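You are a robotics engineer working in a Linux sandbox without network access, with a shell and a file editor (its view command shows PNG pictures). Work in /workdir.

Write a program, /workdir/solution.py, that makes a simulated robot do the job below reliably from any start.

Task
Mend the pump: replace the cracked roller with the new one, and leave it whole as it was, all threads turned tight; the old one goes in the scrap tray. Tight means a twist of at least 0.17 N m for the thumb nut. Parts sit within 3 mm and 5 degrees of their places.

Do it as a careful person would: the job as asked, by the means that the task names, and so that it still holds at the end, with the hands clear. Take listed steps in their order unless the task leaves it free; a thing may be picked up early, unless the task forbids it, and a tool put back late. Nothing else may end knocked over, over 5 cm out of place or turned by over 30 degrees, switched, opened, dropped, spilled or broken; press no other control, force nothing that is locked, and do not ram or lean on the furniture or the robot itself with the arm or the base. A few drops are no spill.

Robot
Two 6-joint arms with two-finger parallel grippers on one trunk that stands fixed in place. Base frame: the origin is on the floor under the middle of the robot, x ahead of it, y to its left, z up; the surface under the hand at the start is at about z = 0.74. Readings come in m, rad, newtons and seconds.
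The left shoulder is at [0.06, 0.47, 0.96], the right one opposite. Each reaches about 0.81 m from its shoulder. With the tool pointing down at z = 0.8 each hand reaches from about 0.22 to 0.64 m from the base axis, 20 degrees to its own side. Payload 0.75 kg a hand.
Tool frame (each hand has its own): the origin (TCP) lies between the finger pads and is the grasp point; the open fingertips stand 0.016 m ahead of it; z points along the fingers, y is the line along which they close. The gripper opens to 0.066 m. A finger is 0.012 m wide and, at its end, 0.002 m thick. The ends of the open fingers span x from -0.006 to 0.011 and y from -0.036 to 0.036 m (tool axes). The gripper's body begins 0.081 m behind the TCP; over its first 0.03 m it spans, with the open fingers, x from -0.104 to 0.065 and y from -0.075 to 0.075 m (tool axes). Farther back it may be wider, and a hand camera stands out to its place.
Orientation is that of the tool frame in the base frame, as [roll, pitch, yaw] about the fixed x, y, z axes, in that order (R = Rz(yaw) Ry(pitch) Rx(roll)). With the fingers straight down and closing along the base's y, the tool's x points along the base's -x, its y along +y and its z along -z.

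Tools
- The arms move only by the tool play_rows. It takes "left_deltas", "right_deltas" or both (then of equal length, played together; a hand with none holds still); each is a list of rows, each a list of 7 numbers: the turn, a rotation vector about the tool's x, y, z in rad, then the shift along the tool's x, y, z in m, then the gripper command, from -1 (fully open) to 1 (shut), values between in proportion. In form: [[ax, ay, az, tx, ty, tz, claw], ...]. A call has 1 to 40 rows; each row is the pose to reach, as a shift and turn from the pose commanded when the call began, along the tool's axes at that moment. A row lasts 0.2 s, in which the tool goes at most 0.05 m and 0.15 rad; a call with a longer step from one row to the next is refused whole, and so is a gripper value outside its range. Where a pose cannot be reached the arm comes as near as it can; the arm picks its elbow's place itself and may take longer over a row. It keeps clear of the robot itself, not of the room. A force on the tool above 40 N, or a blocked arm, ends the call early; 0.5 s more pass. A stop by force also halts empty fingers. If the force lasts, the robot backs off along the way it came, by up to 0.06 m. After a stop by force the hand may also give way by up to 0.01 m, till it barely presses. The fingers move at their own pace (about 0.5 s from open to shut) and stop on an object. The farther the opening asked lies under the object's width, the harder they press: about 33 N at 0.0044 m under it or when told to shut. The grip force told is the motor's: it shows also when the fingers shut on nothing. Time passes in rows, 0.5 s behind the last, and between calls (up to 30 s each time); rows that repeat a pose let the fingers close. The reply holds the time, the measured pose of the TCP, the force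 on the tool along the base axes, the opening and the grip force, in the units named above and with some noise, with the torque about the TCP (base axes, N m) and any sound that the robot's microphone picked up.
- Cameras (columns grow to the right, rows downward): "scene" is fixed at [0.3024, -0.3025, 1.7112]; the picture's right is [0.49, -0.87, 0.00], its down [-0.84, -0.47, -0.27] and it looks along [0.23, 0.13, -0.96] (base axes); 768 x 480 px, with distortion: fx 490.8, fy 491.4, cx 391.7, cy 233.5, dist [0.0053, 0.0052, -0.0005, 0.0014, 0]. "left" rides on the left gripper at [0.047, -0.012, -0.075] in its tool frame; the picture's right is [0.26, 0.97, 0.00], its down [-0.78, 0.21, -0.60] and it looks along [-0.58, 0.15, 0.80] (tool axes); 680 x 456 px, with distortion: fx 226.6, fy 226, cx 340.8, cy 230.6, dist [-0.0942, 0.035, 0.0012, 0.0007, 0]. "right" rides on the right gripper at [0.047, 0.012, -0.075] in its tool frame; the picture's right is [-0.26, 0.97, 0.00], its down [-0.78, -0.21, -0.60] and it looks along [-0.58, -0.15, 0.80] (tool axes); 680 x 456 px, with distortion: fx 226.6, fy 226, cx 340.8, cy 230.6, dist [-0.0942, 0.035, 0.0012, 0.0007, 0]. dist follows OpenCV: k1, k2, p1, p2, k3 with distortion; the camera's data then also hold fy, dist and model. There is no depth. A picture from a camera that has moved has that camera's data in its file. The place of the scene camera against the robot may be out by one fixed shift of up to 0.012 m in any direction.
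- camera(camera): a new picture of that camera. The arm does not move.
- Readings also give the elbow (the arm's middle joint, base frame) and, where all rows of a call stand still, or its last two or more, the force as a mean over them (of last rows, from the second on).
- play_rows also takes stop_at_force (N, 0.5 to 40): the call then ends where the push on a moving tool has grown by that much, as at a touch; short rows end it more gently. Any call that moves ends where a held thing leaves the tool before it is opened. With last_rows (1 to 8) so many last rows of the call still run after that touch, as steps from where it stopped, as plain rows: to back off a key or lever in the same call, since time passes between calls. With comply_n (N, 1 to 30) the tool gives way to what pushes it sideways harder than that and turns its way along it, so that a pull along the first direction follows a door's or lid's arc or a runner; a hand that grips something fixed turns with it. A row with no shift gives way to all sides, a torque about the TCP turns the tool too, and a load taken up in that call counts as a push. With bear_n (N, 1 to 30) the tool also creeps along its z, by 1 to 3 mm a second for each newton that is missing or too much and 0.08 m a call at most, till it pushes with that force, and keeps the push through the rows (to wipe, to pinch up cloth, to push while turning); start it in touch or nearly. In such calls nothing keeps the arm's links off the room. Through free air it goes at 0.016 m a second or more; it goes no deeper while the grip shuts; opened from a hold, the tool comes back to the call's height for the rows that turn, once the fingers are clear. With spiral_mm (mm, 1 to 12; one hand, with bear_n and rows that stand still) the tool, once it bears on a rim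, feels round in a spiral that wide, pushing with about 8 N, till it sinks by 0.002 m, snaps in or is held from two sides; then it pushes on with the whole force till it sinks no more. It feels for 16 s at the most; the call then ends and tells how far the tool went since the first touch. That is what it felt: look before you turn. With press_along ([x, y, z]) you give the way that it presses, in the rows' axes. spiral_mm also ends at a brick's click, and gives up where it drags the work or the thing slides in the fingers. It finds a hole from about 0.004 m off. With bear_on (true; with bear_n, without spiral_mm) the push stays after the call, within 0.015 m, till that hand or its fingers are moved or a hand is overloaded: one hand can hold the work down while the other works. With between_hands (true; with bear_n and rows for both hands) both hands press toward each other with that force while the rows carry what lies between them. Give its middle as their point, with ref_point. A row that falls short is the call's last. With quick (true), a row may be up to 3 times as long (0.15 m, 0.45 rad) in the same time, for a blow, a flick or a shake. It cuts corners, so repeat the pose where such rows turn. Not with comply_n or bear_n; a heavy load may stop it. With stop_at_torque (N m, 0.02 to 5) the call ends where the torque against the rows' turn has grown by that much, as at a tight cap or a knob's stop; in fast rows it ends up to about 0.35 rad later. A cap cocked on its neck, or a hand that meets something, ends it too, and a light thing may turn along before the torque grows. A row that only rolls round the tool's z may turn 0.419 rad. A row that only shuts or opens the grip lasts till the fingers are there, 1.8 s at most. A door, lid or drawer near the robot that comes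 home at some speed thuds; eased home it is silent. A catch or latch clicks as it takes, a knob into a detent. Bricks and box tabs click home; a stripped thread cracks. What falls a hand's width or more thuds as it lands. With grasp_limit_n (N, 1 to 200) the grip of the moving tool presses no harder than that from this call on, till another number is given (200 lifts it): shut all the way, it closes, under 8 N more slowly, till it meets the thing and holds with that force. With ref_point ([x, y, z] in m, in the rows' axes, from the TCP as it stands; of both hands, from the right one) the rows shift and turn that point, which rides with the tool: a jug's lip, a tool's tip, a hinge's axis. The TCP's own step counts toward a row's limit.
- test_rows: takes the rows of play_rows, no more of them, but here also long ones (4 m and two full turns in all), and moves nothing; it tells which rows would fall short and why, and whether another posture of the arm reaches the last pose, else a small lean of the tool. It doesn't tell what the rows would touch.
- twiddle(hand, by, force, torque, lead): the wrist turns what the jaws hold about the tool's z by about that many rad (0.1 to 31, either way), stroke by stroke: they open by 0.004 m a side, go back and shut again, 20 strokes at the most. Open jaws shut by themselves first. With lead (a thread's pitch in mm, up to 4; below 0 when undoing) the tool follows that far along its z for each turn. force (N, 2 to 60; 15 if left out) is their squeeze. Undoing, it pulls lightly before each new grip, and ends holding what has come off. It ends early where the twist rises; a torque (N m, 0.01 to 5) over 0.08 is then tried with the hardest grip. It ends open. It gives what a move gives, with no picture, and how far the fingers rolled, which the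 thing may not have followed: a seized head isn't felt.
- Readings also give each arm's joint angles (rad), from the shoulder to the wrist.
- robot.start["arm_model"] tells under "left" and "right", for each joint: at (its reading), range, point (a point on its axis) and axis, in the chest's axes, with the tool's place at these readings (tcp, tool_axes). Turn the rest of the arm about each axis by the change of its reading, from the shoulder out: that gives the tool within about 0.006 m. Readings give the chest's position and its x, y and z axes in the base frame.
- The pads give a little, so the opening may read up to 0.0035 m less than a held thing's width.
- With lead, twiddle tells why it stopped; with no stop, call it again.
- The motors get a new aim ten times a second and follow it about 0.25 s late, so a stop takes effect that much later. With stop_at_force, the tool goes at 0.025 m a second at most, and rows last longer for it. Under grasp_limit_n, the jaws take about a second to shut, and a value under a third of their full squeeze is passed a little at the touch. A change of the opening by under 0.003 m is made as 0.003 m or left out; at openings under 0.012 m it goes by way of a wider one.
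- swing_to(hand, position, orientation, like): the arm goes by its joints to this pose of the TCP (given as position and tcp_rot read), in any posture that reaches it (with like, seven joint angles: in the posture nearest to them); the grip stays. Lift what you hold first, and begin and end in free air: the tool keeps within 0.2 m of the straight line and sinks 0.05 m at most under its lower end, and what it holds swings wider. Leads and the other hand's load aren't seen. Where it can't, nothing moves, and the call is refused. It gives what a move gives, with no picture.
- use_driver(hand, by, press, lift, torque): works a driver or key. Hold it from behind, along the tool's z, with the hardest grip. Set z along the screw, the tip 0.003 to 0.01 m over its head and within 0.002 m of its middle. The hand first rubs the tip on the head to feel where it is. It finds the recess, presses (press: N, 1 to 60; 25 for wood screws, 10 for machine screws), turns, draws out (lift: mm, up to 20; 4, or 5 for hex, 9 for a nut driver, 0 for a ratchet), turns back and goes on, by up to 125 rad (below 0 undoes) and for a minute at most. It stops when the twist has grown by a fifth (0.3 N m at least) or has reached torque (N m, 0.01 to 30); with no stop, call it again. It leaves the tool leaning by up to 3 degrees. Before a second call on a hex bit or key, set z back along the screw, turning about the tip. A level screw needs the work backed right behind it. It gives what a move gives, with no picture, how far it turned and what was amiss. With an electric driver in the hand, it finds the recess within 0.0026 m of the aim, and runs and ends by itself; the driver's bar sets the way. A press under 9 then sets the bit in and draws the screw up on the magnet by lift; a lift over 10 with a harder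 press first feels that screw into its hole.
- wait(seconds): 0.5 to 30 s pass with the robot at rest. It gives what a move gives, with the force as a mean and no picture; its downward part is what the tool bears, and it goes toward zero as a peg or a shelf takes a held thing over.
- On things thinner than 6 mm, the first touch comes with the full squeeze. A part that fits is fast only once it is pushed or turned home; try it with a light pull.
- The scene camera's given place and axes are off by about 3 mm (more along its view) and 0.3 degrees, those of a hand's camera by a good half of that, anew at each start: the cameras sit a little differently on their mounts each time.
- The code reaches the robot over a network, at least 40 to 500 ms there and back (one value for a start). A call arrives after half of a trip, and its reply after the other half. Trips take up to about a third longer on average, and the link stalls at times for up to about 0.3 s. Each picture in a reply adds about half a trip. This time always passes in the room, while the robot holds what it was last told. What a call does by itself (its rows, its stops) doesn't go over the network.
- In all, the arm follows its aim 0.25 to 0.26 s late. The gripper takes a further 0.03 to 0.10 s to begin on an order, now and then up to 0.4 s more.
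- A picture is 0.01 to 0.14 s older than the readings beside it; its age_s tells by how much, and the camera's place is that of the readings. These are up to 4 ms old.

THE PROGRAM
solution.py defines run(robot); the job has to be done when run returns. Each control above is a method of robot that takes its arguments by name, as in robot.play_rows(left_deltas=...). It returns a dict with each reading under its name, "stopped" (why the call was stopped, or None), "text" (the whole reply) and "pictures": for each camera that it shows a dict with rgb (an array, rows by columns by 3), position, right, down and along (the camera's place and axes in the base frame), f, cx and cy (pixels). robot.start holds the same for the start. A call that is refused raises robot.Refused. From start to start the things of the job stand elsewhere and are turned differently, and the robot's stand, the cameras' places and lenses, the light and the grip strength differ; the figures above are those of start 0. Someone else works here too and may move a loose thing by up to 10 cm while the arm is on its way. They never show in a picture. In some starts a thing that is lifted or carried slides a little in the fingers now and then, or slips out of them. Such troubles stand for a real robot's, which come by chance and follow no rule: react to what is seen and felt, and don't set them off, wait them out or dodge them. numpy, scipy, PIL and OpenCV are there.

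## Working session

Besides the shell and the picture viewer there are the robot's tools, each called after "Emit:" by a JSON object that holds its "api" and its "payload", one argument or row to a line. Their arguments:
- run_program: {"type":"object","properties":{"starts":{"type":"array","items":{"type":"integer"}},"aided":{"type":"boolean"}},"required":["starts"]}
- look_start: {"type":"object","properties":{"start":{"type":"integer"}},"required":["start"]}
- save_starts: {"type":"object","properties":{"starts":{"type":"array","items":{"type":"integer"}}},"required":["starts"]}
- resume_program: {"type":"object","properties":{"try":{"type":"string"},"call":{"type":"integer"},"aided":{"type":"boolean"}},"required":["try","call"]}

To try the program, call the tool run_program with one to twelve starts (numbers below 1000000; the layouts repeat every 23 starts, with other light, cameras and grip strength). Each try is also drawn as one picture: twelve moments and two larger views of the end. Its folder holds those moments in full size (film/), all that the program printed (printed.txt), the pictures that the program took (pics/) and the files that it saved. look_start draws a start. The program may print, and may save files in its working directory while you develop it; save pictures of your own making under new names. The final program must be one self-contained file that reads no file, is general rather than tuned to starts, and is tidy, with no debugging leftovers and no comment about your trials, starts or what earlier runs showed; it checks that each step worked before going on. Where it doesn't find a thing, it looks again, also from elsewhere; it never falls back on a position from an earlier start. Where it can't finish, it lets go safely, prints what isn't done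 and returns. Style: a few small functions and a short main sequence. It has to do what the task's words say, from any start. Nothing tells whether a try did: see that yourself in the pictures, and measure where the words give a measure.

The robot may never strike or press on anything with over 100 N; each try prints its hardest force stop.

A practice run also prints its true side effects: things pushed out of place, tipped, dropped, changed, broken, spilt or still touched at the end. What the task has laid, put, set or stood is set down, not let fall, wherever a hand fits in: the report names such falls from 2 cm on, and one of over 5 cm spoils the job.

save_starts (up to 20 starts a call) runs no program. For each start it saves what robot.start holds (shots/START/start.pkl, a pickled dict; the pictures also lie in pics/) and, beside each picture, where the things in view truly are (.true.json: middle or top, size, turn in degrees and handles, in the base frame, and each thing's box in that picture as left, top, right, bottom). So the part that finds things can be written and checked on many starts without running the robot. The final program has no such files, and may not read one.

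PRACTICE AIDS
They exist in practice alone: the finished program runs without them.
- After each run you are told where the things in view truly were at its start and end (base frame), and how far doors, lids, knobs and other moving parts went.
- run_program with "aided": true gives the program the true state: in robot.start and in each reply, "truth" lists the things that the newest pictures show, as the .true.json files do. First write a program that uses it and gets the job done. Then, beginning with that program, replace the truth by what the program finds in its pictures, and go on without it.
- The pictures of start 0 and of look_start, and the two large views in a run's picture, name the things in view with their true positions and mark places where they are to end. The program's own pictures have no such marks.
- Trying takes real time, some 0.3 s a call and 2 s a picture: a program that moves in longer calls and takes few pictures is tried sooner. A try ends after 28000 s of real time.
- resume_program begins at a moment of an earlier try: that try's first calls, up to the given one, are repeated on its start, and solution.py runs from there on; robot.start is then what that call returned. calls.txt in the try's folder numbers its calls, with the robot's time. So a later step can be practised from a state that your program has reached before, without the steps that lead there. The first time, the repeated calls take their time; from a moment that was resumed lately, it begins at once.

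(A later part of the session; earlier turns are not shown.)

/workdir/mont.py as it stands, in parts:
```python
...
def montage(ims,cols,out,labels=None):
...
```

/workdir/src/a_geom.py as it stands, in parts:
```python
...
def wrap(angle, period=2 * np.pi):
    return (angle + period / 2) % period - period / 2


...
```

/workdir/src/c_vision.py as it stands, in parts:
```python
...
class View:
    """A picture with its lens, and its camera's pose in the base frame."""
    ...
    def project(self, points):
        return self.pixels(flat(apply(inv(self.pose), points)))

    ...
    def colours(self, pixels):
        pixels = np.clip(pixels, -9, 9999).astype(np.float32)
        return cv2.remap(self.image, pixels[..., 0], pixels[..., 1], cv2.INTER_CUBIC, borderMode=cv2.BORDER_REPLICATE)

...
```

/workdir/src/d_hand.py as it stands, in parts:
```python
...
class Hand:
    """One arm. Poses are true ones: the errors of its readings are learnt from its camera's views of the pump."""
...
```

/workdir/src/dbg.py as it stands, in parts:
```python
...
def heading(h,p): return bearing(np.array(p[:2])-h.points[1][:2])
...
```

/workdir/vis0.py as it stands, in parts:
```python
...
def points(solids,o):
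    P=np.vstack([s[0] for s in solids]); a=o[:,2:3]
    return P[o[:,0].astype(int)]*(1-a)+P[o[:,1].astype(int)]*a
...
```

```bash
cd /workdir && ls && cat src/a_geom.py src/b_shapes.py src/c_vision.py
```

```text
D.pkl
D2.pkl
ba.py
crop.py
e1.py
e2.py
e3.py
e4.py
e5.py
e6.py
e7.py
fing.py
fing2.py
kin0.py
mont.py
pics
runs
shots
solution.py
src
start0
t1.py
t2.py
v
vis0.py
import cv2
import numpy as np
from numpy.linalg import inv, norm
from scipy.spatial.transform import Rotation

TABLE = 0.74
UP = np.array([0.0, 0.0, 1.0])
OPEN = 0.066


class Trouble(Exception):
    """A step did not work."""


# ---------------------------------------------------------------- geometry

def rot(vector):
    return Rotation.from_rotvec(vector).as_matrix()


def rotvec(pose):
    return Rotation.from_matrix(pose[:3, :3]).as_rotvec()


def frame(axes=np.eye(3), place=(0, 0, 0)):
    pose = np.eye(4)
    pose[:3, :3], pose[:3, 3] = axes, place
    return pose


def shift(x=0.0, y=0.0, z=0.0):
    return frame(place=(x, y, z))


def turn(x=0.0, y=0.0, z=0.0):
    return frame(rot([x, y, z]))


def apply(pose, points):
    return np.asarray(points) @ pose[:3, :3].T + pose[:3, 3]


def gap(a, b):
    """Shift and turn that lead from pose b to pose a."""
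    return np.r_[a[:3, 3] - b[:3, 3], rotvec(a[:3, :3] @ b[:3, :3].T)]


def moved(pose, step):
    return frame(rot(step[3:]) @ pose[:3, :3], pose[:3, 3] + step[:3])


def unit(vectors):
    return vectors / (norm(vectors, axis=-1, keepdims=True) + 1e-12)


def bearing(vector):
    return np.arctan2(vector[1], vector[0])


def wrap(angle, period=2 * np.pi):
    return (angle + period / 2) % period - period / 2


def tilt(pose):
    return np.arccos(min(1.0, abs(pose[2, 2])))


# ---------------------------------------------------------------- shapes
# A shape is a list of convex solids (points, layer, edge). A solid hides the outlines of those of its own and lower
# layers. Its own outline is not used, or darker or lighter than what lies round it, or either.

UNUSED, DARK, LIGHT, EITHER = 0, 1, -1, 2


def disc(radius, z, x=0.0, y=0.0):
    """Points of a level circle; all shapes are given in mm."""
    a = np.linspace(0, 2 * np.pi, 48, endpoint=False)
    return np.c_[x + radius * np.cos(a), y + radius * np.sin(a), np.full(48, z)] / 1000


def cylinder(radius, low, high, x=0.0, y=0.0):
    return np.r_[disc(radius, low, x, y), disc(radius, high, x, y)]


def box(half_x, half_y, low, high, radius):
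    a, b = np.mgrid[0:np.pi / 2:4j, 0:np.pi / 2:4j].reshape(2, -1)
    corner = np.array([half_x, half_y, (high - low) / 2]) + radius * (
        np.c_[np.cos(a) * np.cos(b), np.sin(a) * np.cos(b), np.sin(b)] - 1)
    signs = np.mgrid[-1:2:2, -1:2:2, -1:2:2].reshape(3, -1).T
    return ((corner * signs[:, None]).reshape(-1, 3) + [0, 0, (low + high) / 2]) / 1000


def placed(shape, pose, layer=0, used=True):
    return [(apply(pose, points), own + layer, edge if used else UNUSED) for points, own, edge in shape]


def finger_shape(opening):
    tip = [[8.4, 0, 15.2], [-1.3, 0, 15.2], [8.4, 2.4, 15.2], [-1.3, 2.4, 15.2],
           [19.9, 5.3, -40], [-20.9, 5.3, -40], [19.9, 24, -40], [-20.9, 24, -40]]
    root = [[x, y, z] for x, z in ((20, -35), (-20, -35), (31, -47), (28, -62), (-29, -62)) for y in (4, 27)]
    return [((np.array(points) / 1000 + [0, opening / 2, 0]) * [1, side, 1], layer, edge)
            for side in (-1, 1) for points, layer, edge in ((tip, 50, DARK), (root, 51, UNUSED))]


STUD_X, PIN_X = 61.1, 17.2
HOUSING = [(box(77.9, 59.85, 3.1, 63.3, 5.1), 0, DARK), (cylinder(43, 63.3, 75), 1, EITHER), (disc(37, 75), 2, DARK)]
for way in (-1, 1):
    HOUSING += [(cylinder(8, 63.3, 106.5, way * STUD_X), 3, EITHER),
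                (cylinder(3, 106.5, 123, way * STUD_X), 4, UNUSED),
                (cylinder(11, 66, 94, way * PIN_X), 3, UNUSED),
                (cylinder(2.95, -71.8, -60, way * 16, 69.2)[:, [0, 2, 1]], 1, DARK),
                (cylinder(6, -60, -43, way * 16, 69.2)[:, [0, 2, 1]], 1, UNUSED)]
NUT = [(cylinder(7, 0, 4.7), 0, UNUSED), (cylinder(12.8, 4.7, 17.5), 1, DARK), (disc(3.3, 17.7), 2, DARK)]
BRIDGE = [(box(27.05, 8.05, 0.2, 11.3, 1), 0, EITHER), (disc(3.9, 11.3, -PIN_X), 1, EITHER), (disc(3.9, 11.3, PIN_X), 1, EITHER)]
ROLLER = [(cylinder(11, 0, 28), 0, EITHER), (disc(3.7, 28), 1, DARK)]


# ---------------------------------------------------------------- vision

def flat(points):
    return points[..., :2] / np.maximum(points[..., 2:], 1e-3)


class View:
    """A picture with its lens, and its camera's pose in the base frame."""

    def __init__(self, picture):
        self.image = cv2.GaussianBlur(picture["rgb"].astype(np.float32), (0, 0), 0.6)
        self.f = picture["f"]
        self.lens = np.array([[self.f, 0, picture["cx"]], [0, picture.get("fy", self.f), picture["cy"]], [0, 0, 1]])
        self.dist = np.array(picture.get("dist", np.zeros(5)), float)
        axes = np.c_[picture["right"], picture["down"], picture["along"]]
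        self.pose = frame(Rotation.from_matrix(axes).as_matrix(), picture["position"])

    def pixels(self, rays):
        x, y = rays[..., 0], rays[..., 1]
        k1, k2, p1, p2, k3 = self.dist
        r = x * x + y * y
        gain = 1 + r * (k1 + r * (k2 + r * k3))
        bent = [x * gain + 2 * p1 * x * y + p2 * (r + 2 * x * x), y * gain + 2 * p2 * x * y + p1 * (r + 2 * y * y)]
        return np.stack(bent, -1) * self.lens.diagonal()[:2] + self.lens[:2, 2]

    def project(self, points):
        return self.pixels(flat(apply(inv(self.pose), points)))

    def shows(self, pixels):
        return ((pixels > 3) & (pixels < np.array(self.image.shape[1::-1]) - 4)).all(-1)

    def colours(self, pixels):
        pixels = np.clip(pixels, -9, 9999).astype(np.float32)
        return cv2.remap(self.image, pixels[..., 0], pixels[..., 1], cv2.INTER_CUBIC, borderMode=cv2.BORDER_REPLICATE)

    def outline(self, shape):
        """Visible points on a shape's outlines (camera frame), their normals in the picture and their edge kinds."""
        hulls = []
        for points, _, _ in placed(shape, inv(self.pose)):
            hull = points[cv2.convexHull(flat(points).astype(np.float32), returnPoints=False)[:, 0]]
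            sides = np.roll(flat(hull), -1, 0) - flat(hull)
            hulls.append((hull, norm(sides, axis=1), unit(sides[:, ::-1] * [1, -1])))
        found = [np.zeros((0, 6))]
        for (hull, lengths, normals), (_, layer, edge) in zip(hulls, shape):
            if edge == UNUSED or hull[:, 2].min() < 0.01:
                continue
            way_round = np.r_[0, np.cumsum(lengths)]
            at = np.linspace(0, way_round[-1], int(np.clip(way_round[-1] * self.f / 3, 10, 500)), endpoint=False)
            corners = np.c_[flat(hull), 1 / hull[:, 2]]
            x, y, near = (np.interp(at, way_round, np.r_[c, c[0]]) for c in corners.T)
            rays = np.c_[x, y]
            seen = self.shows(self.pixels(rays))
            for (other, _, outward), (_, other_layer, _) in zip(hulls, shape):
                if other is not hull and other_layer >= layer:
                    seen &= (rays @ outward.T - (flat(other) * outward).sum(1)).max(1) > 2.5 / self.f
            side = np.searchsorted(way_round, at, "right") - 1
            found.append(np.c_[rays / near[:, None], 1 / near, normals[side], np.full(len(at), edge)][seen])
        found = np.vstack(found)
        return found[:, :3], found[:, 3:5], found[:, 5]

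    def edges(self, rays, normals, kinds, reach):
        """The best edge within `reach` pixels along each normal, and how clear it is (0 to 1)."""
        steps = np.arange(-reach - 1, reach + 1.1, 0.5)
        lines = rays[:, None] + steps[:, None] * normals[:, None] / self.f
        beside = normals[:, None, ::-1] * [1, -1] / self.f
        colours = sum(self.colours(self.pixels(lines + k * beside)) for k in (-1, 0, 1)) / 3
        change = colours[:, 2:] - colours[:, :-2]
        slope = norm(change, axis=2) * ((kinds[:, None] == EITHER) | (change.sum(2) * kinds[:, None] > 0))
        before, peak, after, steps = slope[:, :-2], slope[:, 1:-1], slope[:, 2:], steps[2:-2]
        merit = peak * (peak > before) * (peak >= after) * np.exp(-0.7 * (steps / reach) ** 2)
        best = np.arange(len(rays)), merit.argmax(1)
        fine = (after - before)[best] / np.maximum((2 * peak - before - after)[best], 1e-6)
        offsets = steps[best[1]] + np.clip(fine, -1, 1) / 4
        return rays + normals * offsets[:, None] / self.f, np.clip((peak[best] - 3) / 10, 0, 1) * (merit[best] > 0)

    def fit(self, shape, pose, others, slack, reaches=(6, 4, 3, 2, 2)):
        """Move a shape from its likely pose onto the picture's edges; slack: how far it may go on its own six axes.

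        Gives the pose, the share of the outline that lies on edges, and the fit's information matrix."""
        likely, prior = pose, np.diag(1 / np.square(slack))
        for reach in reaches:
            points, normals, kinds = self.outline(placed(shape, pose) + others)
            if len(points) < 12:
                return pose, 0.0, prior
            targets, clear = self.edges(flat(points), normals, kinds, reach)
            own = apply(inv(pose) @ self.pose, points)
            for _ in range(4):
                to_camera = inv(self.pose) @ pose
                points = apply(to_camera, own)
                miss = ((targets - flat(points)) * normals).sum(1) * self.f
                pull = np.c_[normals, -(normals * flat(points)).sum(1)] / points[:, 2:] * self.f @ to_camera[:3, :3]
                jacobian = np.c_[pull, np.cross(own, pull)]
                weighted = jacobian.T * clear / (1 + (4 * miss / reach) ** 2) ** 2
                information = weighted @ jacobian + prior
                step = np.linalg.solve(information, weighted @ miss - prior @ gap(inv(likely) @ pose, np.eye(4)))
                pose = pose @ moved(np.eye(4), step)
        return pose, float(np.mean((abs(miss) < 1) * (clear > 0.2))), information

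    def contrast(self, shape, poses, others):
        """How well the outline of a shape lies along edges of the picture, for many poses close to the first."""
        points, normals, kinds = self.outline(placed(shape, poses[0]) + others)
        if len(points) < 12:
            return np.zeros(len(poses))
        some = slice(None, None, len(points) // 200 + 1)
        moves = inv(self.pose) @ np.array(poses) @ inv(poses[0]) @ self.pose
        rays = flat(points[some] @ moves[:, :3, :3].transpose(0, 2, 1) + moves[:, None, :3, 3])
        out = normals[some] * 2 / self.f
        across, along = (self.colours(self.pixels(rays + d)) - self.colours(self.pixels(rays - d))
                         for d in (out, out[:, ::-1] * [1, -1]))
        right_way = (kinds[some] == EITHER) | (across.sum(2) * kinds[some] > 0)
        return (np.sqrt(norm(across, axis=2)) * right_way - np.sqrt(norm(along, axis=2))).mean(1)

    def search(self, shape, pose, others, reach, step, turns=(0,)):
        """The best of the poses on a level grid round the given one."""
        grid = np.arange(-round(reach / step), round(reach / step) + 1) * step
        shifts = np.array([shift()] + [shift(x, y) for x in grid for y in grid])
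        poses = [shifts @ pose @ turn(z=angle) for angle in turns]
        scores = np.concatenate([self.contrast(shape, group, others) for group in poses])
        return np.concatenate(poses)[scores.argmax()]
```

```bash
cd /workdir && cat src/d_hand.py src/dbg.py e7.py
```

```text
# ---------------------------------------------------------------- the arms

class Hand:
    """One arm. Poses are true ones: the errors of its readings are learnt from its camera's views of the pump."""

    JOINTS = [0, 1, 3, 4, 5, 6]

    def __init__(self, robot, side):
        self.robot, self.side, self.sign = robot, side, 1 if side == "left" else -1
        model, chest = robot.start["arm_model"][side], np.array(robot.start["chest position"])
        self.zero, self.limits, points, axes = (np.array(model[key])[self.JOINTS] for key in ("at", "range", "point", "axis"))
        self.points, self.axes = points + chest, unit(axes)
        self.tool = frame(Rotation.from_matrix(np.transpose(model["tool_axes"])).as_matrix(), model["tcp"] + chest)
        self.errors = np.zeros(18)  # of the base, the joints and the tool
        self.doubt = np.diag(np.square([.012, .012, .002, .003, .003, .015] + [.01, .005, .007, .03, .03, .03]
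                                       + [.001] * 3 + [.004] * 3))
        self.lag = np.array([[-.002, -.045, -.010, -.003, -.004, -.003], [.003, -.006, -.004, .003, .005, .005]])
        self.read(robot.start)
        self.aim, self.width = self.chain(self.q)[0], OPEN
        self.mount = inv(self.aim) @ View(robot.start["pictures"][side]).pose

    def chain(self, q):
        """The tool's pose and Jacobian at these joint angles, as the robot reckons them."""
        pose, axes, points = np.eye(4), [], []
        for axis, point, spin in zip(self.axes, self.points, rot(self.axes * (q - self.zero)[:, None])):
            axes.append(pose[:3, :3] @ axis)
            points.append(apply(pose, point))
            pose = pose @ frame(spin, point - spin @ point)
        pose = pose @ self.tool
        return pose, np.c_[np.cross(axes, pose[:3, 3] - np.array(points)), axes].T

    def true_chain(self, q):
        pose, jacobian = self.chain(q + self.errors[6:12])
        return moved(np.eye(4), self.errors[:6]) @ pose @ moved(np.eye(4), self.errors[12:]), jacobian

    def solve(self, chain, pose, q):
        for _ in range(40):
            reached, jacobian = chain(q)
            step = np.linalg.solve(jacobian.T @ jacobian + 1e-6 * np.eye(6), jacobian.T @ gap(pose, reached))
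            q = np.clip(q + step / max(1, abs(step).max() / 0.3), self.limits[:, 0] + 0.02, self.limits[:, 1] - 0.02)
            if abs(step).max() < 1e-5:
                break
        return q

    @property
    def pose(self):
        return self.true_chain(self.q)[0]

    def learn(self, pose, spread):
        """Kalman step on the reading errors, from a pose that the camera measured."""
        reckoned, jacobian = self.true_chain(self.q)
        effect = np.c_[carry(frame(place=-reckoned[:3, 3])), jacobian, carry(frame(reckoned[:3, :3]))]
        self.doubt += np.diag(np.square([2e-4] * 3 + [0] * 3 + [5e-4] * 3 + [2e-3] * 3 + [0] * 6))
        gain = self.doubt @ effect.T @ inv(effect @ self.doubt @ effect.T + spread)
        self.errors += gain @ gap(pose, reckoned)
        self.doubt -= gain @ effect @ self.doubt

    def read(self, reply):
        get = lambda name: np.array(reply[f"{self.side}_{name}"])
        told = frame(Rotation.from_euler("xyz", get("tcp_rot")).as_matrix(), get("position"))
        q = get("joint angles")[self.JOINTS]
        pose, jacobian = self.chain(q)
        weighted = jacobian.T * [100, 100, 100, 1, 1, 1]
        self.q = q + np.linalg.solve(weighted @ jacobian + np.eye(6), weighted @ gap(told, pose))
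        self.opening, self.force, self.moment = float(get("opening")), get("ft_force"), get("moment")
        self.reply = reply

    def look(self):
        view = View(self.robot.camera(camera=self.side)["pictures"][self.side])
        view.pose = self.pose @ self.mount
        return view

    def fingers(self):
        return placed(finger_shape(self.opening), self.pose, used=False)

    def play(self, aims, widths=None, **options):
        """Send aims (in the robot's own reckoning) as rows."""
        widths = widths or [self.width] * len(aims)
        for first in range(0, len(aims), 40):
            steps = [inv(self.aim) @ aim for aim in aims[first:first + 40]]
            rows = [[*rotvec(step), *step[:3, 3], 1 - 2 * width / OPEN] for step, width in zip(steps, widths[first:])]
            self.read(self.robot.play_rows(**{f"{self.side}_deltas": np.array(rows).tolist()}, **options))
            self.aim, self.width = self.aim @ steps[-1], widths[first + len(steps) - 1]
            if self.reply["stopped"] or "out of reach" in self.reply["text"]:
                raise Trouble(f"the {self.side} arm was stopped: " + self.reply["text"])

    def swing(self, pose):
        aim = self.chain(self.solve(self.true_chain, pose, self.q))[0]
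        angles = Rotation.from_matrix(aim[:3, :3]).as_euler("xyz")
        self.read(self.robot.swing_to(hand=self.side, position=aim[:3, 3].tolist(), orientation=angles.tolist()))
        self.aim = aim

    def move(self, pose, speed=0.12, rest=2, **options):
        """Go straight to a pose; each joint's aim leads by what its friction holds back."""
        start, q = self.pose, self.q
        step = gap(pose, start)
        count = int(max(norm(step[:3]) / (0.2 * speed), norm(step[3:]) / 0.08)) + 1
        lead, aims = self.solve(self.chain, self.aim, q) - q, []
        for k in range(1, count + 1):
            last, q = q, self.solve(self.true_chain, moved(start, step * k / count), q)
            lead = lead + (np.where(q > last, self.lag[1], self.lag[0]) - lead) * np.minimum(abs(q - last) / 0.004, 1)
            aims.append(self.chain(q + lead)[0])
        self.play(aims + aims[-1:] * rest, **options)

    def grip(self, width, **options):
        self.play([self.aim] * 2, [width] * 2, **options)


def carry(pose):
    """Turns a small shift and turn of a frame, on its own axes, into the same motion told at the origin."""
    axes = pose[:3, :3]
    return np.block([[axes, np.cross(pose[:3, 3], axes.T).T], [np.zeros((3, 3)), axes]])


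import pickle
np.set_printoptions(suppress=True,linewidth=200,precision=4)
_N=[0]
def mm(e): return str(np.round(np.array(e[:3])*1e3,1))+str(np.round(np.degrees(e[3:]),1))
def show(view,shape,tag,k=2):
    im=(255*(np.clip(cv2.resize(view.image[...,::-1],None,fx=k,fy=k,interpolation=cv2.INTER_CUBIC),0,255)/255.)**0.7).astype(np.uint8)
    if shape:
        for p in (view.pixels(flat(view.outline(shape)[0]))+.5)*k-.5: cv2.circle(im,tuple(np.rint(p).astype(int)),1,(0,255,0),-1)
    _N[0]+=1
    if tag: cv2.imwrite(f'd{_N[0]:03d}_{tag}.jpg',im)
    return im
def truth(robot,names=None):
    r=robot.camera(camera='scene')
    for o in r.get('truth',[]):
        if 'centre' in o and (names is None or any(n in o['name'] for n in names)): print('   T',o['name'],o['centre'],o['yaw'],o['tilt'],end=';')
    print()
def extra(r): return [l for l in r['text'].split('\n') if not l.startswith(('left_','right_','chest'))]
def state(h,tag=''): print(tag,'t',h.reply['clock'],'p',np.round(h.pose[:3,3]*1e3,1),'op',h.opening,'F',h.force,'M',h.moment,'gf',h.reply[h.side+'_finger_force'],extra(h.reply)[1:])
def downward(yaw): return turn(z=yaw)@np.diag([-1.,1,-1,1])
def heading(h,p): return bearing(np.array(p[:2])-h.points[1][:2])
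def park(h): h.swing(shift(.33,.36*h.sign,.95)@downward(-.4*h.sign))
def calibrate_mount(h):
    v=h.look(); S=finger_shape(h.opening)
    p=v.search(S,h.pose,[],.006,.001)
    p,q,_=v.fit(S,p,[],[.005]*3+[1e-4]*3)
    print('mount',mm(gap(inv(p)@h.pose,np.eye(4))),q)
    h.mount=inv(p)@v.pose
def sight(h,W,S,coarse=False,others=[],tag=''):
    v=h.look(); O=h.fingers()+others; P=W
    if coarse: P=v.search(S,W,O,.035,.002,(-.08,-.04,0,.04,.08))
    P,q,I=v.fit(S,P,O,[.01]*3+[.05]*3)
    m=W@inv(P)@h.pose; A=carry(shift(*-m[:3,3])@W); C=A@inv(I)@A.T*4+np.diag([1e-4]*3+[1e-3]*3)**2
    print(' sight',mm(gap(m,h.pose)),round(q,2),'sd',mm(np.sqrt(np.diag(C))))
    if tag: show(v,placed(S,P)+O,tag)
    h.learn(m,C); v.pose=h.pose@h.mount
    return v
def settle(h,T,n=4,tol=.0006,speed=.05):
    for i in range(n):
        h.move(T,speed); e=gap(h.pose,T); print('  settle',mm(e))
        if norm(e[:2])<tol and abs(e[2])<.0015: break
def pump_truth(t):
    T={o['name']:o for o in t}; c=T['pump cover']['centre']
    return shift(c[0],c[1],0.74)@turn(z=np.radians(T['pump cover']['yaw']))
def roll(h,by,dz=0,step=.4,rest=1,**kw):
    n=int(abs(by)/step)+1
    if dz: h.play([shift(z=dz)@h.aim])
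    A=[h.aim@turn(z=by*min(k/n,1)) for k in range(1,n+1+rest)]
    rows=[[0,0,by*min(k/n,1),0,0,0,1-2*h.width/OPEN] for k in range(1,n+1+rest)]
    h.read(h.robot.play_rows(**{h.side+'_deltas':rows},**kw)); h.aim=A[-1]
    if h.reply['stopped']: h.aim=h.chain(h.q)[0]
def run(robot):
    L,h=Hand(robot,'left'),Hand(robot,'right')
    W=pump_truth(robot.start['truth'])
    park(L);park(h);calibrate_mount(h)
    seats=[shift(s*STUD_X/1e3,0,.111) for s in (1,-1)]
    S=HOUSING+placed(BRIDGE,shift(z=.0944),5)
    SN=S+placed(NUT,seats[0],10)+placed(NUT,seats[1],10)
    az=heading(h,W[:3,3])
    h.move(shift(*W[:2,3],.93)@downward(az)@shift(.04)); sight(h,W,SN,True,tag='first')
    if W[1,3]>-.12:
        N=W@seats[1]; S1=S+placed(NUT,seats[0],10); az=heading(h,N[:3,3])
        R=downward(az)@turn(y=-.33)
        G=lambda N: shift(*N[:3,3])@shift(z=.008)@R@shift(z=-.013)
        h.width=.04
        settle(h,G(N)@shift(z=-.03),1); sight(h,W,SN,tag='hover')
        settle(h,G(N),2); sight(h,W,SN); settle(h,G(N)); state(h); print(h.q)
        for i in range(3):
            roll(h,2.8-h.q[5]); h.grip(0,grasp_limit_n=20 if i==0 else 9); state(h,'gripped')
            for k in range(4): roll(h,-1.4); state(h,'turned')
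            h.grip(.036)
            truth(robot,['nut','hous'])
    else:
        G=W@shift(z=.1165)@downward(np.pi)@turn(y=-.05)@shift(-.003,0,-.012)
        h.width=.025
        settle(h,shift(z=.025)@G,1); sight(h,W,SN,tag='hover')
        settle(h,G,2); sight(h,W,SN); settle(h,G); state(h); print(h.q)
        h.grip(0); state(h,'gripped'); sight(h,W,SN,tag='gr')
        for d in [(.02,0),(.04,0),(.08,0),(.08,-.02),(.08,-.04),(.08,0),(.04,0),(0,0)]:
            T=shift(*W[:2,:2]@d)@G
            h.move(T,.03); state(h,'drag'); print(mm(gap(h.pose,T))); truth(robot,['cover','hous'])
            v=h.look(); P,q,_=v.fit(SN,h.pose@inv(G)@W,h.fingers(),[.01]*3+[.1]*3,(12,8,6,4,2,2)); print('PUMP',d,mm(gap(inv(W)@P,np.eye(4))),q)
        h.grip(.03); h.move(shift(z=.03)@G)
```

View /workdir/start0/pics/000_scene.png

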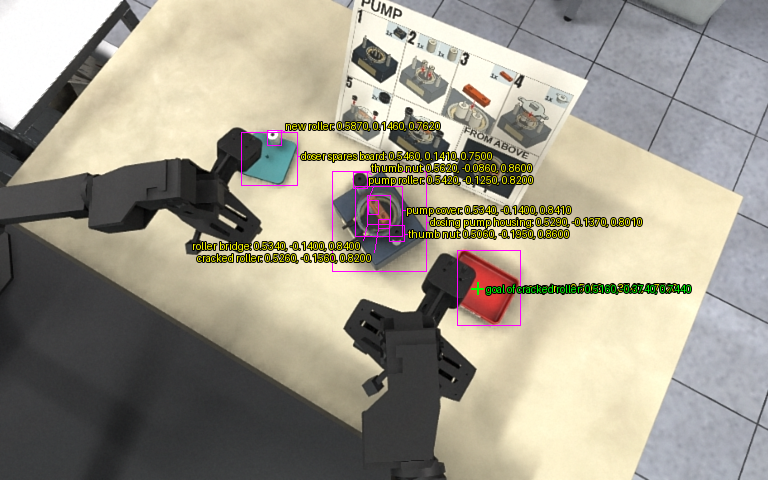

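```bash
cd /workdir && ls runs runs/010* runs/010*/pics | head -80; cat mont.py crop.py; cat shots/0/pics/*scene.true.json | head -150
```

```text
runs:
003_start0
004_start0
004_start1
005_start1
006_start10
006_start19
006_start4
007_start19
008_start4
009_start4
010_start0
010_start12

runs/010_start0:
calls.txt
d001_first.jpg
d002_hover.jpg
d003_gr.jpg
film
film.png
pics
printed.txt
solution.py

runs/010_start0/pics:
000_left.json
000_left.png
000_right.json
000_right.png
000_scene.json
000_scene.png
003_right.json
003_right.png
006_right.json
006_right.png
009_right.json
009_right.png
012_right.json
012_right.png
020_right.json
020_right.png
023_scene.json
023_scene.png
024_right.json
024_right.png
026_scene.json
026_scene.png
027_right.json
027_right.png
029_scene.json
029_scene.png
030_right.json
030_right.png
032_scene.json
032_scene.png
033_right.json
033_right.png
035_scene.json
035_scene.png
036_right.json
036_right.png
038_scene.json
038_scene.png
039_right.json
039_right.png
041_scene.json
041_scene.png
042_right.json
042_right.png

runs/010_start12:
calls.txt
d001_first.jpg
d002_hover.jpg
film
film.png
pics
printed.txt
solution.py
import sys,cv2,numpy as np
def montage(ims,cols,out,labels=None):
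    h=max(i.shape[0] for i in ims); w=max(i.shape[1] for i in ims)
    rows=(len(ims)+cols-1)//cols
    M=np.zeros((rows*h,cols*w,3),np.uint8)
    for k,i in enumerate(ims):
        i=i.copy()
        if labels: cv2.putText(i,str(labels[k]),(3,14),0,0.5,(0,255,255),1)
        M[k//cols*h:k//cols*h+i.shape[0],k%cols*w:k%cols*w+i.shape[1]]=i
    cv2.imwrite(out,M)
if __name__=='__main__':
    montage([cv2.imread(f) for f in sys.argv[2:]],int(sys.argv[1]),'v/m.png',[f.split('/')[-1] for f in sys.argv[2:]])
import sys,cv2,glob
from mont import montage
fs=sys.argv[2:]
montage([cv2.imread(f)[40:600,400:980] for f in fs],int(sys.argv[1]),'v/m.png',[f.split('/')[-1] for f in fs])
{"time_s": 0.0, "things": [{"name": "dosing pump housing", "centre": [0.529, -0.137, 0.801], "size": [0.156, 0.132, 0.123], "yaw": -117.0, "tilt": 0, "foot_top_z": [0.74, 0.863], "box": [332, 171, 426, 271]}, {"name": "pump roller", "centre": [0.542, -0.125, 0.82], "size": [0.022, 0.022, 0.028], "yaw": -117.0, "tilt": 0, "foot_top_z": [0.806, 0.834], "box": [368, 200, 378, 214]}, {"name": "new roller", "centre": [0.587, 0.146, 0.762], "size": [0.022, 0.022, 0.028], "yaw": 110.0, "tilt": 0, "foot_top_z": [0.748, 0.776], "box": [267, 130, 281, 145]}, {"name": "roller bridge", "centre": [0.534, -0.14, 0.84], "size": [0.054, 0.016, 0.011], "yaw": -117.0, "tilt": 0, "foot_top_z": [0.834, 0.845], "box": [367, 195, 390, 224]}, {"name": "pump cover", "centre": [0.534, -0.14, 0.841], "size": [0.144, 0.086, 0.052], "yaw": -117.0, "tilt": 0, "foot_top_z": [0.815, 0.867], "box": [355, 186, 402, 236]}, {"name": "thumb nut", "centre": [0.562, -0.086, 0.86], "size": [0.025, 0.025, 0.018], "yaw": -117.0, "tilt": 0, "foot_top_z": [0.851, 0.869], "box": [353, 172, 367, 188]}, {"name": "thumb nut", "centre": [0.506, -0.195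, 0.86], "size": [0.025, 0.025, 0.018], "yaw": -117.0, "tilt": 0, "foot_top_z": [0.851, 0.869], "box": [389, 225, 404, 241]}, {"name": "cracked roller", "centre": [0.526, -0.156, 0.82], "size": [0.022, 0.022, 0.028], "yaw": -117.0, "tilt": 0, "foot_top_z": [0.806, 0.834], "box": [378, 219, 389, 228]}, {"name": "scrap tray", "top": [0.516, -0.374, 0.744], "size": [0.124, 0.094], "yaw": -91.0}, {"name": "doser spares board", "centre": [0.546, 0.141, 0.75], "size": [0.1, 0.1, 0.02], "yaw": -78.0, "tilt": 0, "foot_top_z": [0.74, 0.76], "box": [241, 132, 297, 185]}, {"name": "scrap tray", "centre": [0.516, -0.374, 0.752], "size": [0.13, 0.1, 0.025], "yaw": -91.0, "tilt": 0, "foot_top_z": [0.74, 0.765], "box": [457, 250, 520, 325]}]}
```

```bash
cd /workdir && python mont.py 2 runs/010_start0/pics/006_right.png runs/010_start0/pics/009_right.png runs/010_start0/pics/020_right.png runs/010_start12/pics/009_right.png; ls runs/010_start12/pics; cat runs/010_start0/printed.txt | head -30
```

```text
000_left.json
000_left.png
000_right.json
000_right.png
000_scene.json
000_scene.png
003_right.json
003_right.png
006_right.json
006_right.png
009_right.json
009_right.png
012_right.json
012_right.png
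028_scene.json
028_scene.png
038_scene.json
038_scene.png
048_scene.json
048_scene.png
mount [2.4 2.1 2.4][-0. -0.  0.] 0.8817204301075269
 sight [ 0.1  0.9 -0.4][ 0.1 -0.3 -2.3] 0.96 sd [0.5 0.5 0.4][0.2 0.2 0.2]
  settle [-0.5 -1.4 -2.2][-0.1  0.3 -0.2]
 sight [-0.   0.4 -0. ][-0.2  0.  -0. ] 0.93 sd [0.2 0.2 0.2][0.1 0.1 0.1]
  settle [ 1.1  1.  -0.2][0.1 0.  0.2]
  settle [ 1.6  0.4 -0.2][-0.  -0.1 -0.2]
 sight [-0.2  0.  -0.2][-0.1  0.1  0. ] 0.91 sd [0.1 0.1 0.2][0.1 0.1 0.1]
  settle [ 1.2  0.7 -0.4][-0.   0.   0.2]
  settle [ 0.9  0.7 -1.3][-0.   0.1  0.2]
  settle [ 0.8  0.5 -1.4][-0.2 -0.  -0.4]
  settle [-0.2  0.4 -1.5][-0.2  0.1  0.1]
 t 26.6 p [ 534.9 -137.4  867.2] op 0.0249 F [23.8 17.1  1.3] M [-0.31  0.23 -0.01] gf 0.1 ["right joints allow a turn about the tool's z of: [3.491, -2.443]"]
[ 0.601   0.9071  0.7667  0.0259  1.4291 -0.5448]
gripped t 28.3 p [ 534.7 -137.5  867.3] op 0.011 F [24.6 18.2  0. ] M [-0.36  0.31 -0.03] gf 33.3 ["right joints allow a turn about the tool's z of: [3.491, -2.443]"]
 sight [0.2 0.  0.1][ 0.1  0.  -0. ] 0.9 sd [0.1 0.2 0.2][0.1 0.1 0.1]
drag t 31.6 p [ 525.  -147.8  868. ] op 0.011 F [26.5 21.8 -0.2] M [-0.35  0.36  0.07] gf 33.1 ["right joints allow a turn about the tool's z of: [3.491, -2.443]"]
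[-1.   7.9 -0.6][ 0.9 -0.4  0.8]
   T dosing pump housing [0.519, -0.147, 0.802] -116.0 0;   T pump cover [0.524, -0.15, 0.841] -116.0 0;
PUMP (0.02, 0) [12.6 -4.1  0.7][0.  0.4 0.8] 0.857379767827529
drag t 35.8 p [ 513.6 -161.6  867.6] op 0.011 F [24.3 22.7  0.5] M [-0.16  0.22  0.07] gf 32.5 ["right joints allow a turn about the tool's z of: [3.491, -2.443]"]
[-3.3 11.9 -1. ][ 1.  -0.3  1.3]
   T dosing pump housing [0.507, -0.161, 0.802] -115.0 0;   T pump cover [0.513, -0.164, 0.841] -115.0 0;
PUMP (0.04, 0) [30.3 -8.   0.4][-0.   0.2  1.4] 0.8578512396694215
drag t 40.9 p [ 495.  -196.6  868. ] op 0.011 F [17.8 18.6 -1.9] M [ 0.08  0.32 -0.03] gf 32.9 ["right joints allow a turn about the tool's z of: [3.665, -2.443]"]
[-3.7 12.6 -0.7][ 0.8 -0.2  1. ]
   T dosing pump housing [0.489, -0.196, 0.802] -116.0 0;   T pump cover [0.495, -0.199, 0.841] -116.0 0;
PUMP (0.08, 0) [69.7 -8.8  0.7][-0.   0.3  1. ] 0.8180300500834724
drag t 44.7 p [ 487.7 -200.3  867.9] op 0.011 F [26.  13.1 -1. ] M [-0.17  0.36 -0.04] gf 33.5 ["right joints allow a turn about the tool's z of: [3.665, -2.443]"]
[ 6.8 -0.2 -0.7][ 0.3 -0.8 -0.4]
   T dosing pump housing [0.483, -0.2, 0.802] -117.0 0;   T pump cover [0.488, -0.203, 0.841] -117.0 0;
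```

View /workdir/v/m.png

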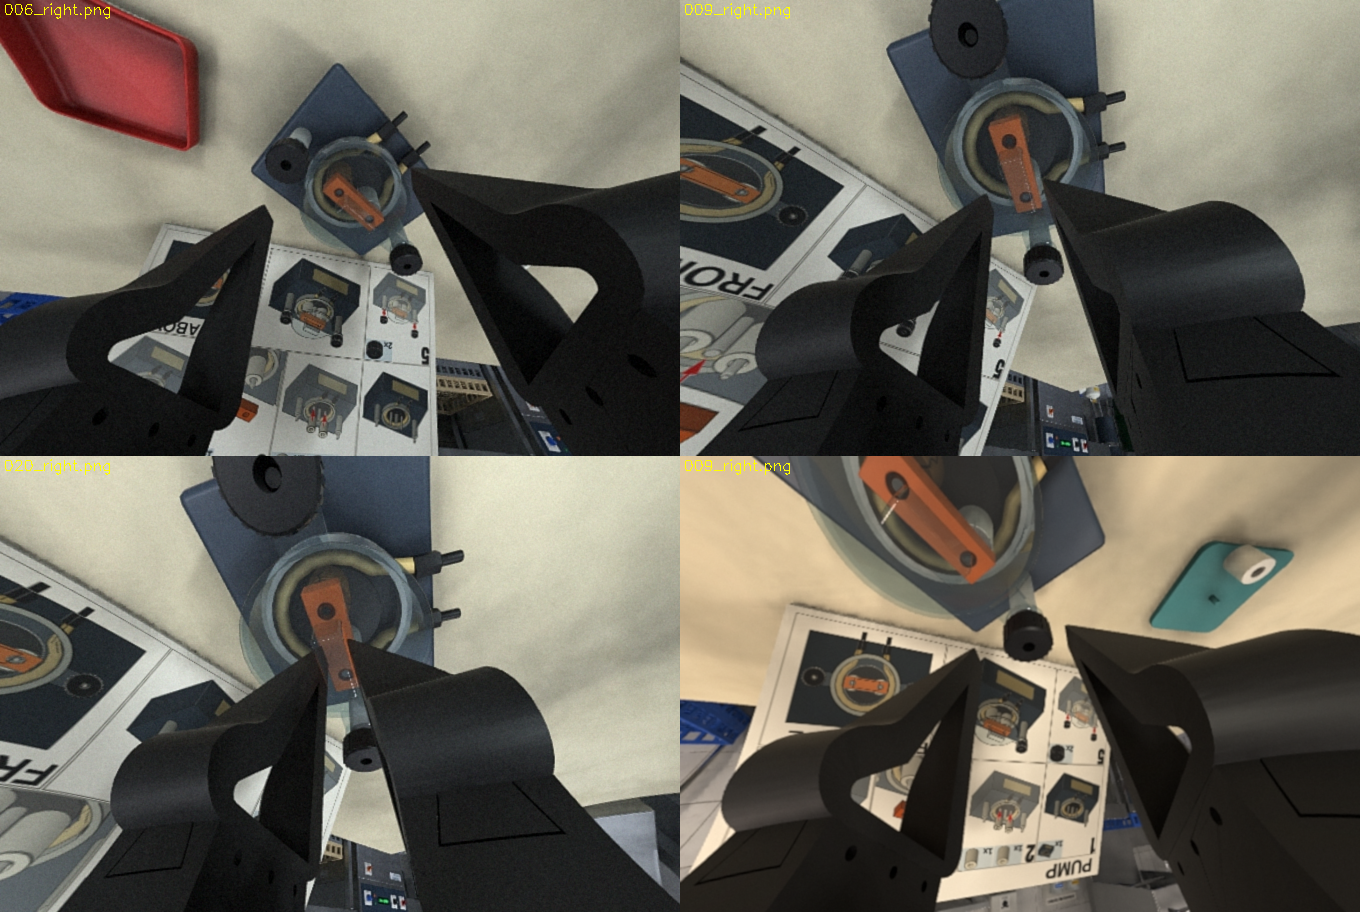

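```bash
cd /workdir && cat src/[a-d]_*.py src/dbg.py > lib.py && cat > t3.py <<'E'
from lib import *
import json,glob
from mont import montage
class R: pass
ims=[]
for s in range(23):
    r=R(); r.start=pickle.load(open(f'shots/{s}/start.pkl','rb'))
    T={}
    for f in glob.glob(f'shots/{s}/pics/*.true.json'):
        for o in json.load(open(f))['things']:
            if 'centre' in o: T[o['name']]=o
    H=[Hand(r,'left'),Hand(r,'right')]
    if s==0: print(H[0].limits,H[0].points,H[0].axes,H[0].zero)
    c=T.get('pump cover') or T['dosing pump housing']; p=np.array(c['centre'][:2]); 
    d=[norm(p-h.points[1][:2]) for h in H]; k=int(np.argmin(d))
    a=np.degrees(wrap(np.radians(c['yaw'])-heading(H[k],p),np.pi))
    n=T.get('new roller'); 
    print(s,'LR'[k],np.round(d,3),'X-radial',round(a),'| roller',n and (n['centre'],round(norm(np.array(n['centre'][:2])-H[0].points[1][:2]),3),n['yaw'],n['tilt']),'board',T['doser spares board']['centre'][:2],T['doser spares board']['yaw'])
    v=View(r.start['pictures']['scene'])
    x,y=np.mgrid[0.9:0.0:-0.004,0.7:-0.7:-0.004]
    im=v.colours(v.project(np.stack([x,y,x*0+.74],-1)))[...,::-1].clip(0,255).astype(np.uint8).copy()
    for xx in (0.2,0.3): cv2.line(im,(0,int((0.9-xx)/.004)),(349,int((0.9-xx)/.004)),(0,255,0))
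    for yy in (-.5,0,.5): cv2.line(im,(int((0.7-yy)/.004),0),(int((0.7-yy)/.004),224),(0,255,0))
    ims.append(im)
montage(ims,5,'v/m.png',list(range(23)))
E
python t3.py
```

```text
[[-3.0543  3.0543]
 [-1.8151  1.2217]
 [ 0.0349  3.1067]
 [-3.0543  3.0543]
 [-1.8326  2.1991]
 [-3.0543  3.0543]] [[0.06   0.4699 0.9121]
 [0.06   0.4699 0.9601]
 [0.1934 0.2665 1.1455]
 [0.3016 0.1014 1.1778]
 [0.3557 0.0189 1.1939]
 [0.3544 0.0203 1.0892]] [[ 0.      0.     -1.    ]
 [ 0.8363  0.5482  0.    ]
 [ 0.8363  0.5482  0.    ]
 [-0.5411  0.8253 -0.1614]
 [ 0.8366  0.5479 -0.0026]
 [ 0.0123 -0.014   0.9998]] [0.9905 0.7236 0.685  0.0026 1.7514 0.9882]
0 R [0.772 0.578] X-radial 28 | roller ([0.587, 0.146, 0.762], np.float64(0.619), 110.0, 0) board [0.546, 0.141] -78.0
1 L [0.563 0.638] X-radial -86 | roller ([0.603, 0.219, 0.751], np.float64(0.598), 87.0, 90) board [0.531, 0.244] -90.0
2 R [0.734 0.58 ] X-radial 23 | roller ([0.471, 0.215, 0.751], np.float64(0.484), -119.0, 90) board [0.536, 0.158] -95.0
3 L [0.586 0.688] X-radial -30 | roller ([0.615, 0.249, 0.754], np.float64(0.597), -167.0, 0) board [0.587, 0.339] -97.0
4 R [0.735 0.515] X-radial 15 | roller ([0.636, 0.119, 0.751], np.float64(0.674), -94.0, 90) board [0.568, 0.155] -93.0
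5 R [0.67  0.567] X-radial -10 | roller ([0.585, 0.178, 0.762], np.float64(0.601), 48.0, 0) board [0.552, 0.147] -73.0
6 R [0.679 0.569] X-radial -4 | roller ([0.537, 0.207, 0.751], np.float64(0.544), 11.0, 90) board [0.587, 0.131] -86.0
7 L [0.574 0.682] X-radial 15 | roller ([0.56, 0.306, 0.751], np.float64(0.526), -108.0, 90) board [0.621, 0.271] -107.0
8 R [0.666 0.578] X-radial 52 | roller ([0.564, 0.263, 0.751], np.float64(0.545), -10.0, 90) board [0.549, 0.196] -97.0
9 R [0.685 0.557] X-radial 73 | roller ([0.581, 0.268, 0.751], np.float64(0.559), -175.0, 90) board [0.581, 0.192] -92.0
10 L [0.555 0.631] X-radial 85 | roller ([0.553, 0.267, 0.762], np.float64(0.533), 52.0, 0) board [0.501, 0.236] -108.0
11 R [0.723 0.582] X-radial 17 | roller ([0.589, 0.212, 0.751], np.float64(0.588), -156.0, 90) board [0.633, 0.147] -60.0
12 R [0.744 0.596] X-radial 25 | roller ([0.474, 0.146, 0.762], np.float64(0.526), -66.0, 0) board [0.51, 0.17] -72.0
13 R [0.673 0.576] X-radial 83 | roller ([0.496, 0.188, 0.762], np.float64(0.519), -161.0, 0) board [0.522, 0.214] -81.0
14 R [0.684 0.567] X-radial 34 | roller ([0.597, 0.102, 0.751], np.float64(0.651), -97.0, 90) board [0.526, 0.146] -100.0
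15 R [0.608 0.601] X-radial 15 | roller ([0.586, 0.195, 0.754], np.float64(0.594), -149.0, 0) board [0.495, 0.228] -68.0
16 R [0.696 0.561] X-radial 20 | roller ([0.557, 0.16, 0.762], np.float64(0.586), -76.0, 0) board [0.533, 0.211] -98.0
17 R [0.668 0.549] X-radial 14 | roller ([0.561, 0.197, 0.762], np.float64(0.571), 9.0, 0) board [0.538, 0.171] -118.0
18 R [0.678 0.542] X-radial -67 | roller ([0.583, 0.129, 0.762], np.float64(0.624), 14.0, 0) board [0.552, 0.171] -97.0
19 R [0.575 0.54 ] X-radial -16 | roller ([0.578, 0.222, 0.762], np.float64(0.574), 91.0, 0) board [0.53, 0.239] -78.0
20 R [0.637 0.582] X-radial 35 | roller ([0.545, 0.249, 0.762], np.float64(0.533), 59.0, 0) board [0.516, 0.237] -117.0
21 R [0.693 0.569] X-radial -31 | roller ([0.523, 0.142, 0.754], np.float64(0.568), -27.0, 0) board [0.55, 0.23] -80.0
22 R [0.737 0.589] X-radial 32 | roller ([0.542, 0.209, 0.754], np.float64(0.548), 169.0, 0) board [0.512, 0.132] -87.0
```

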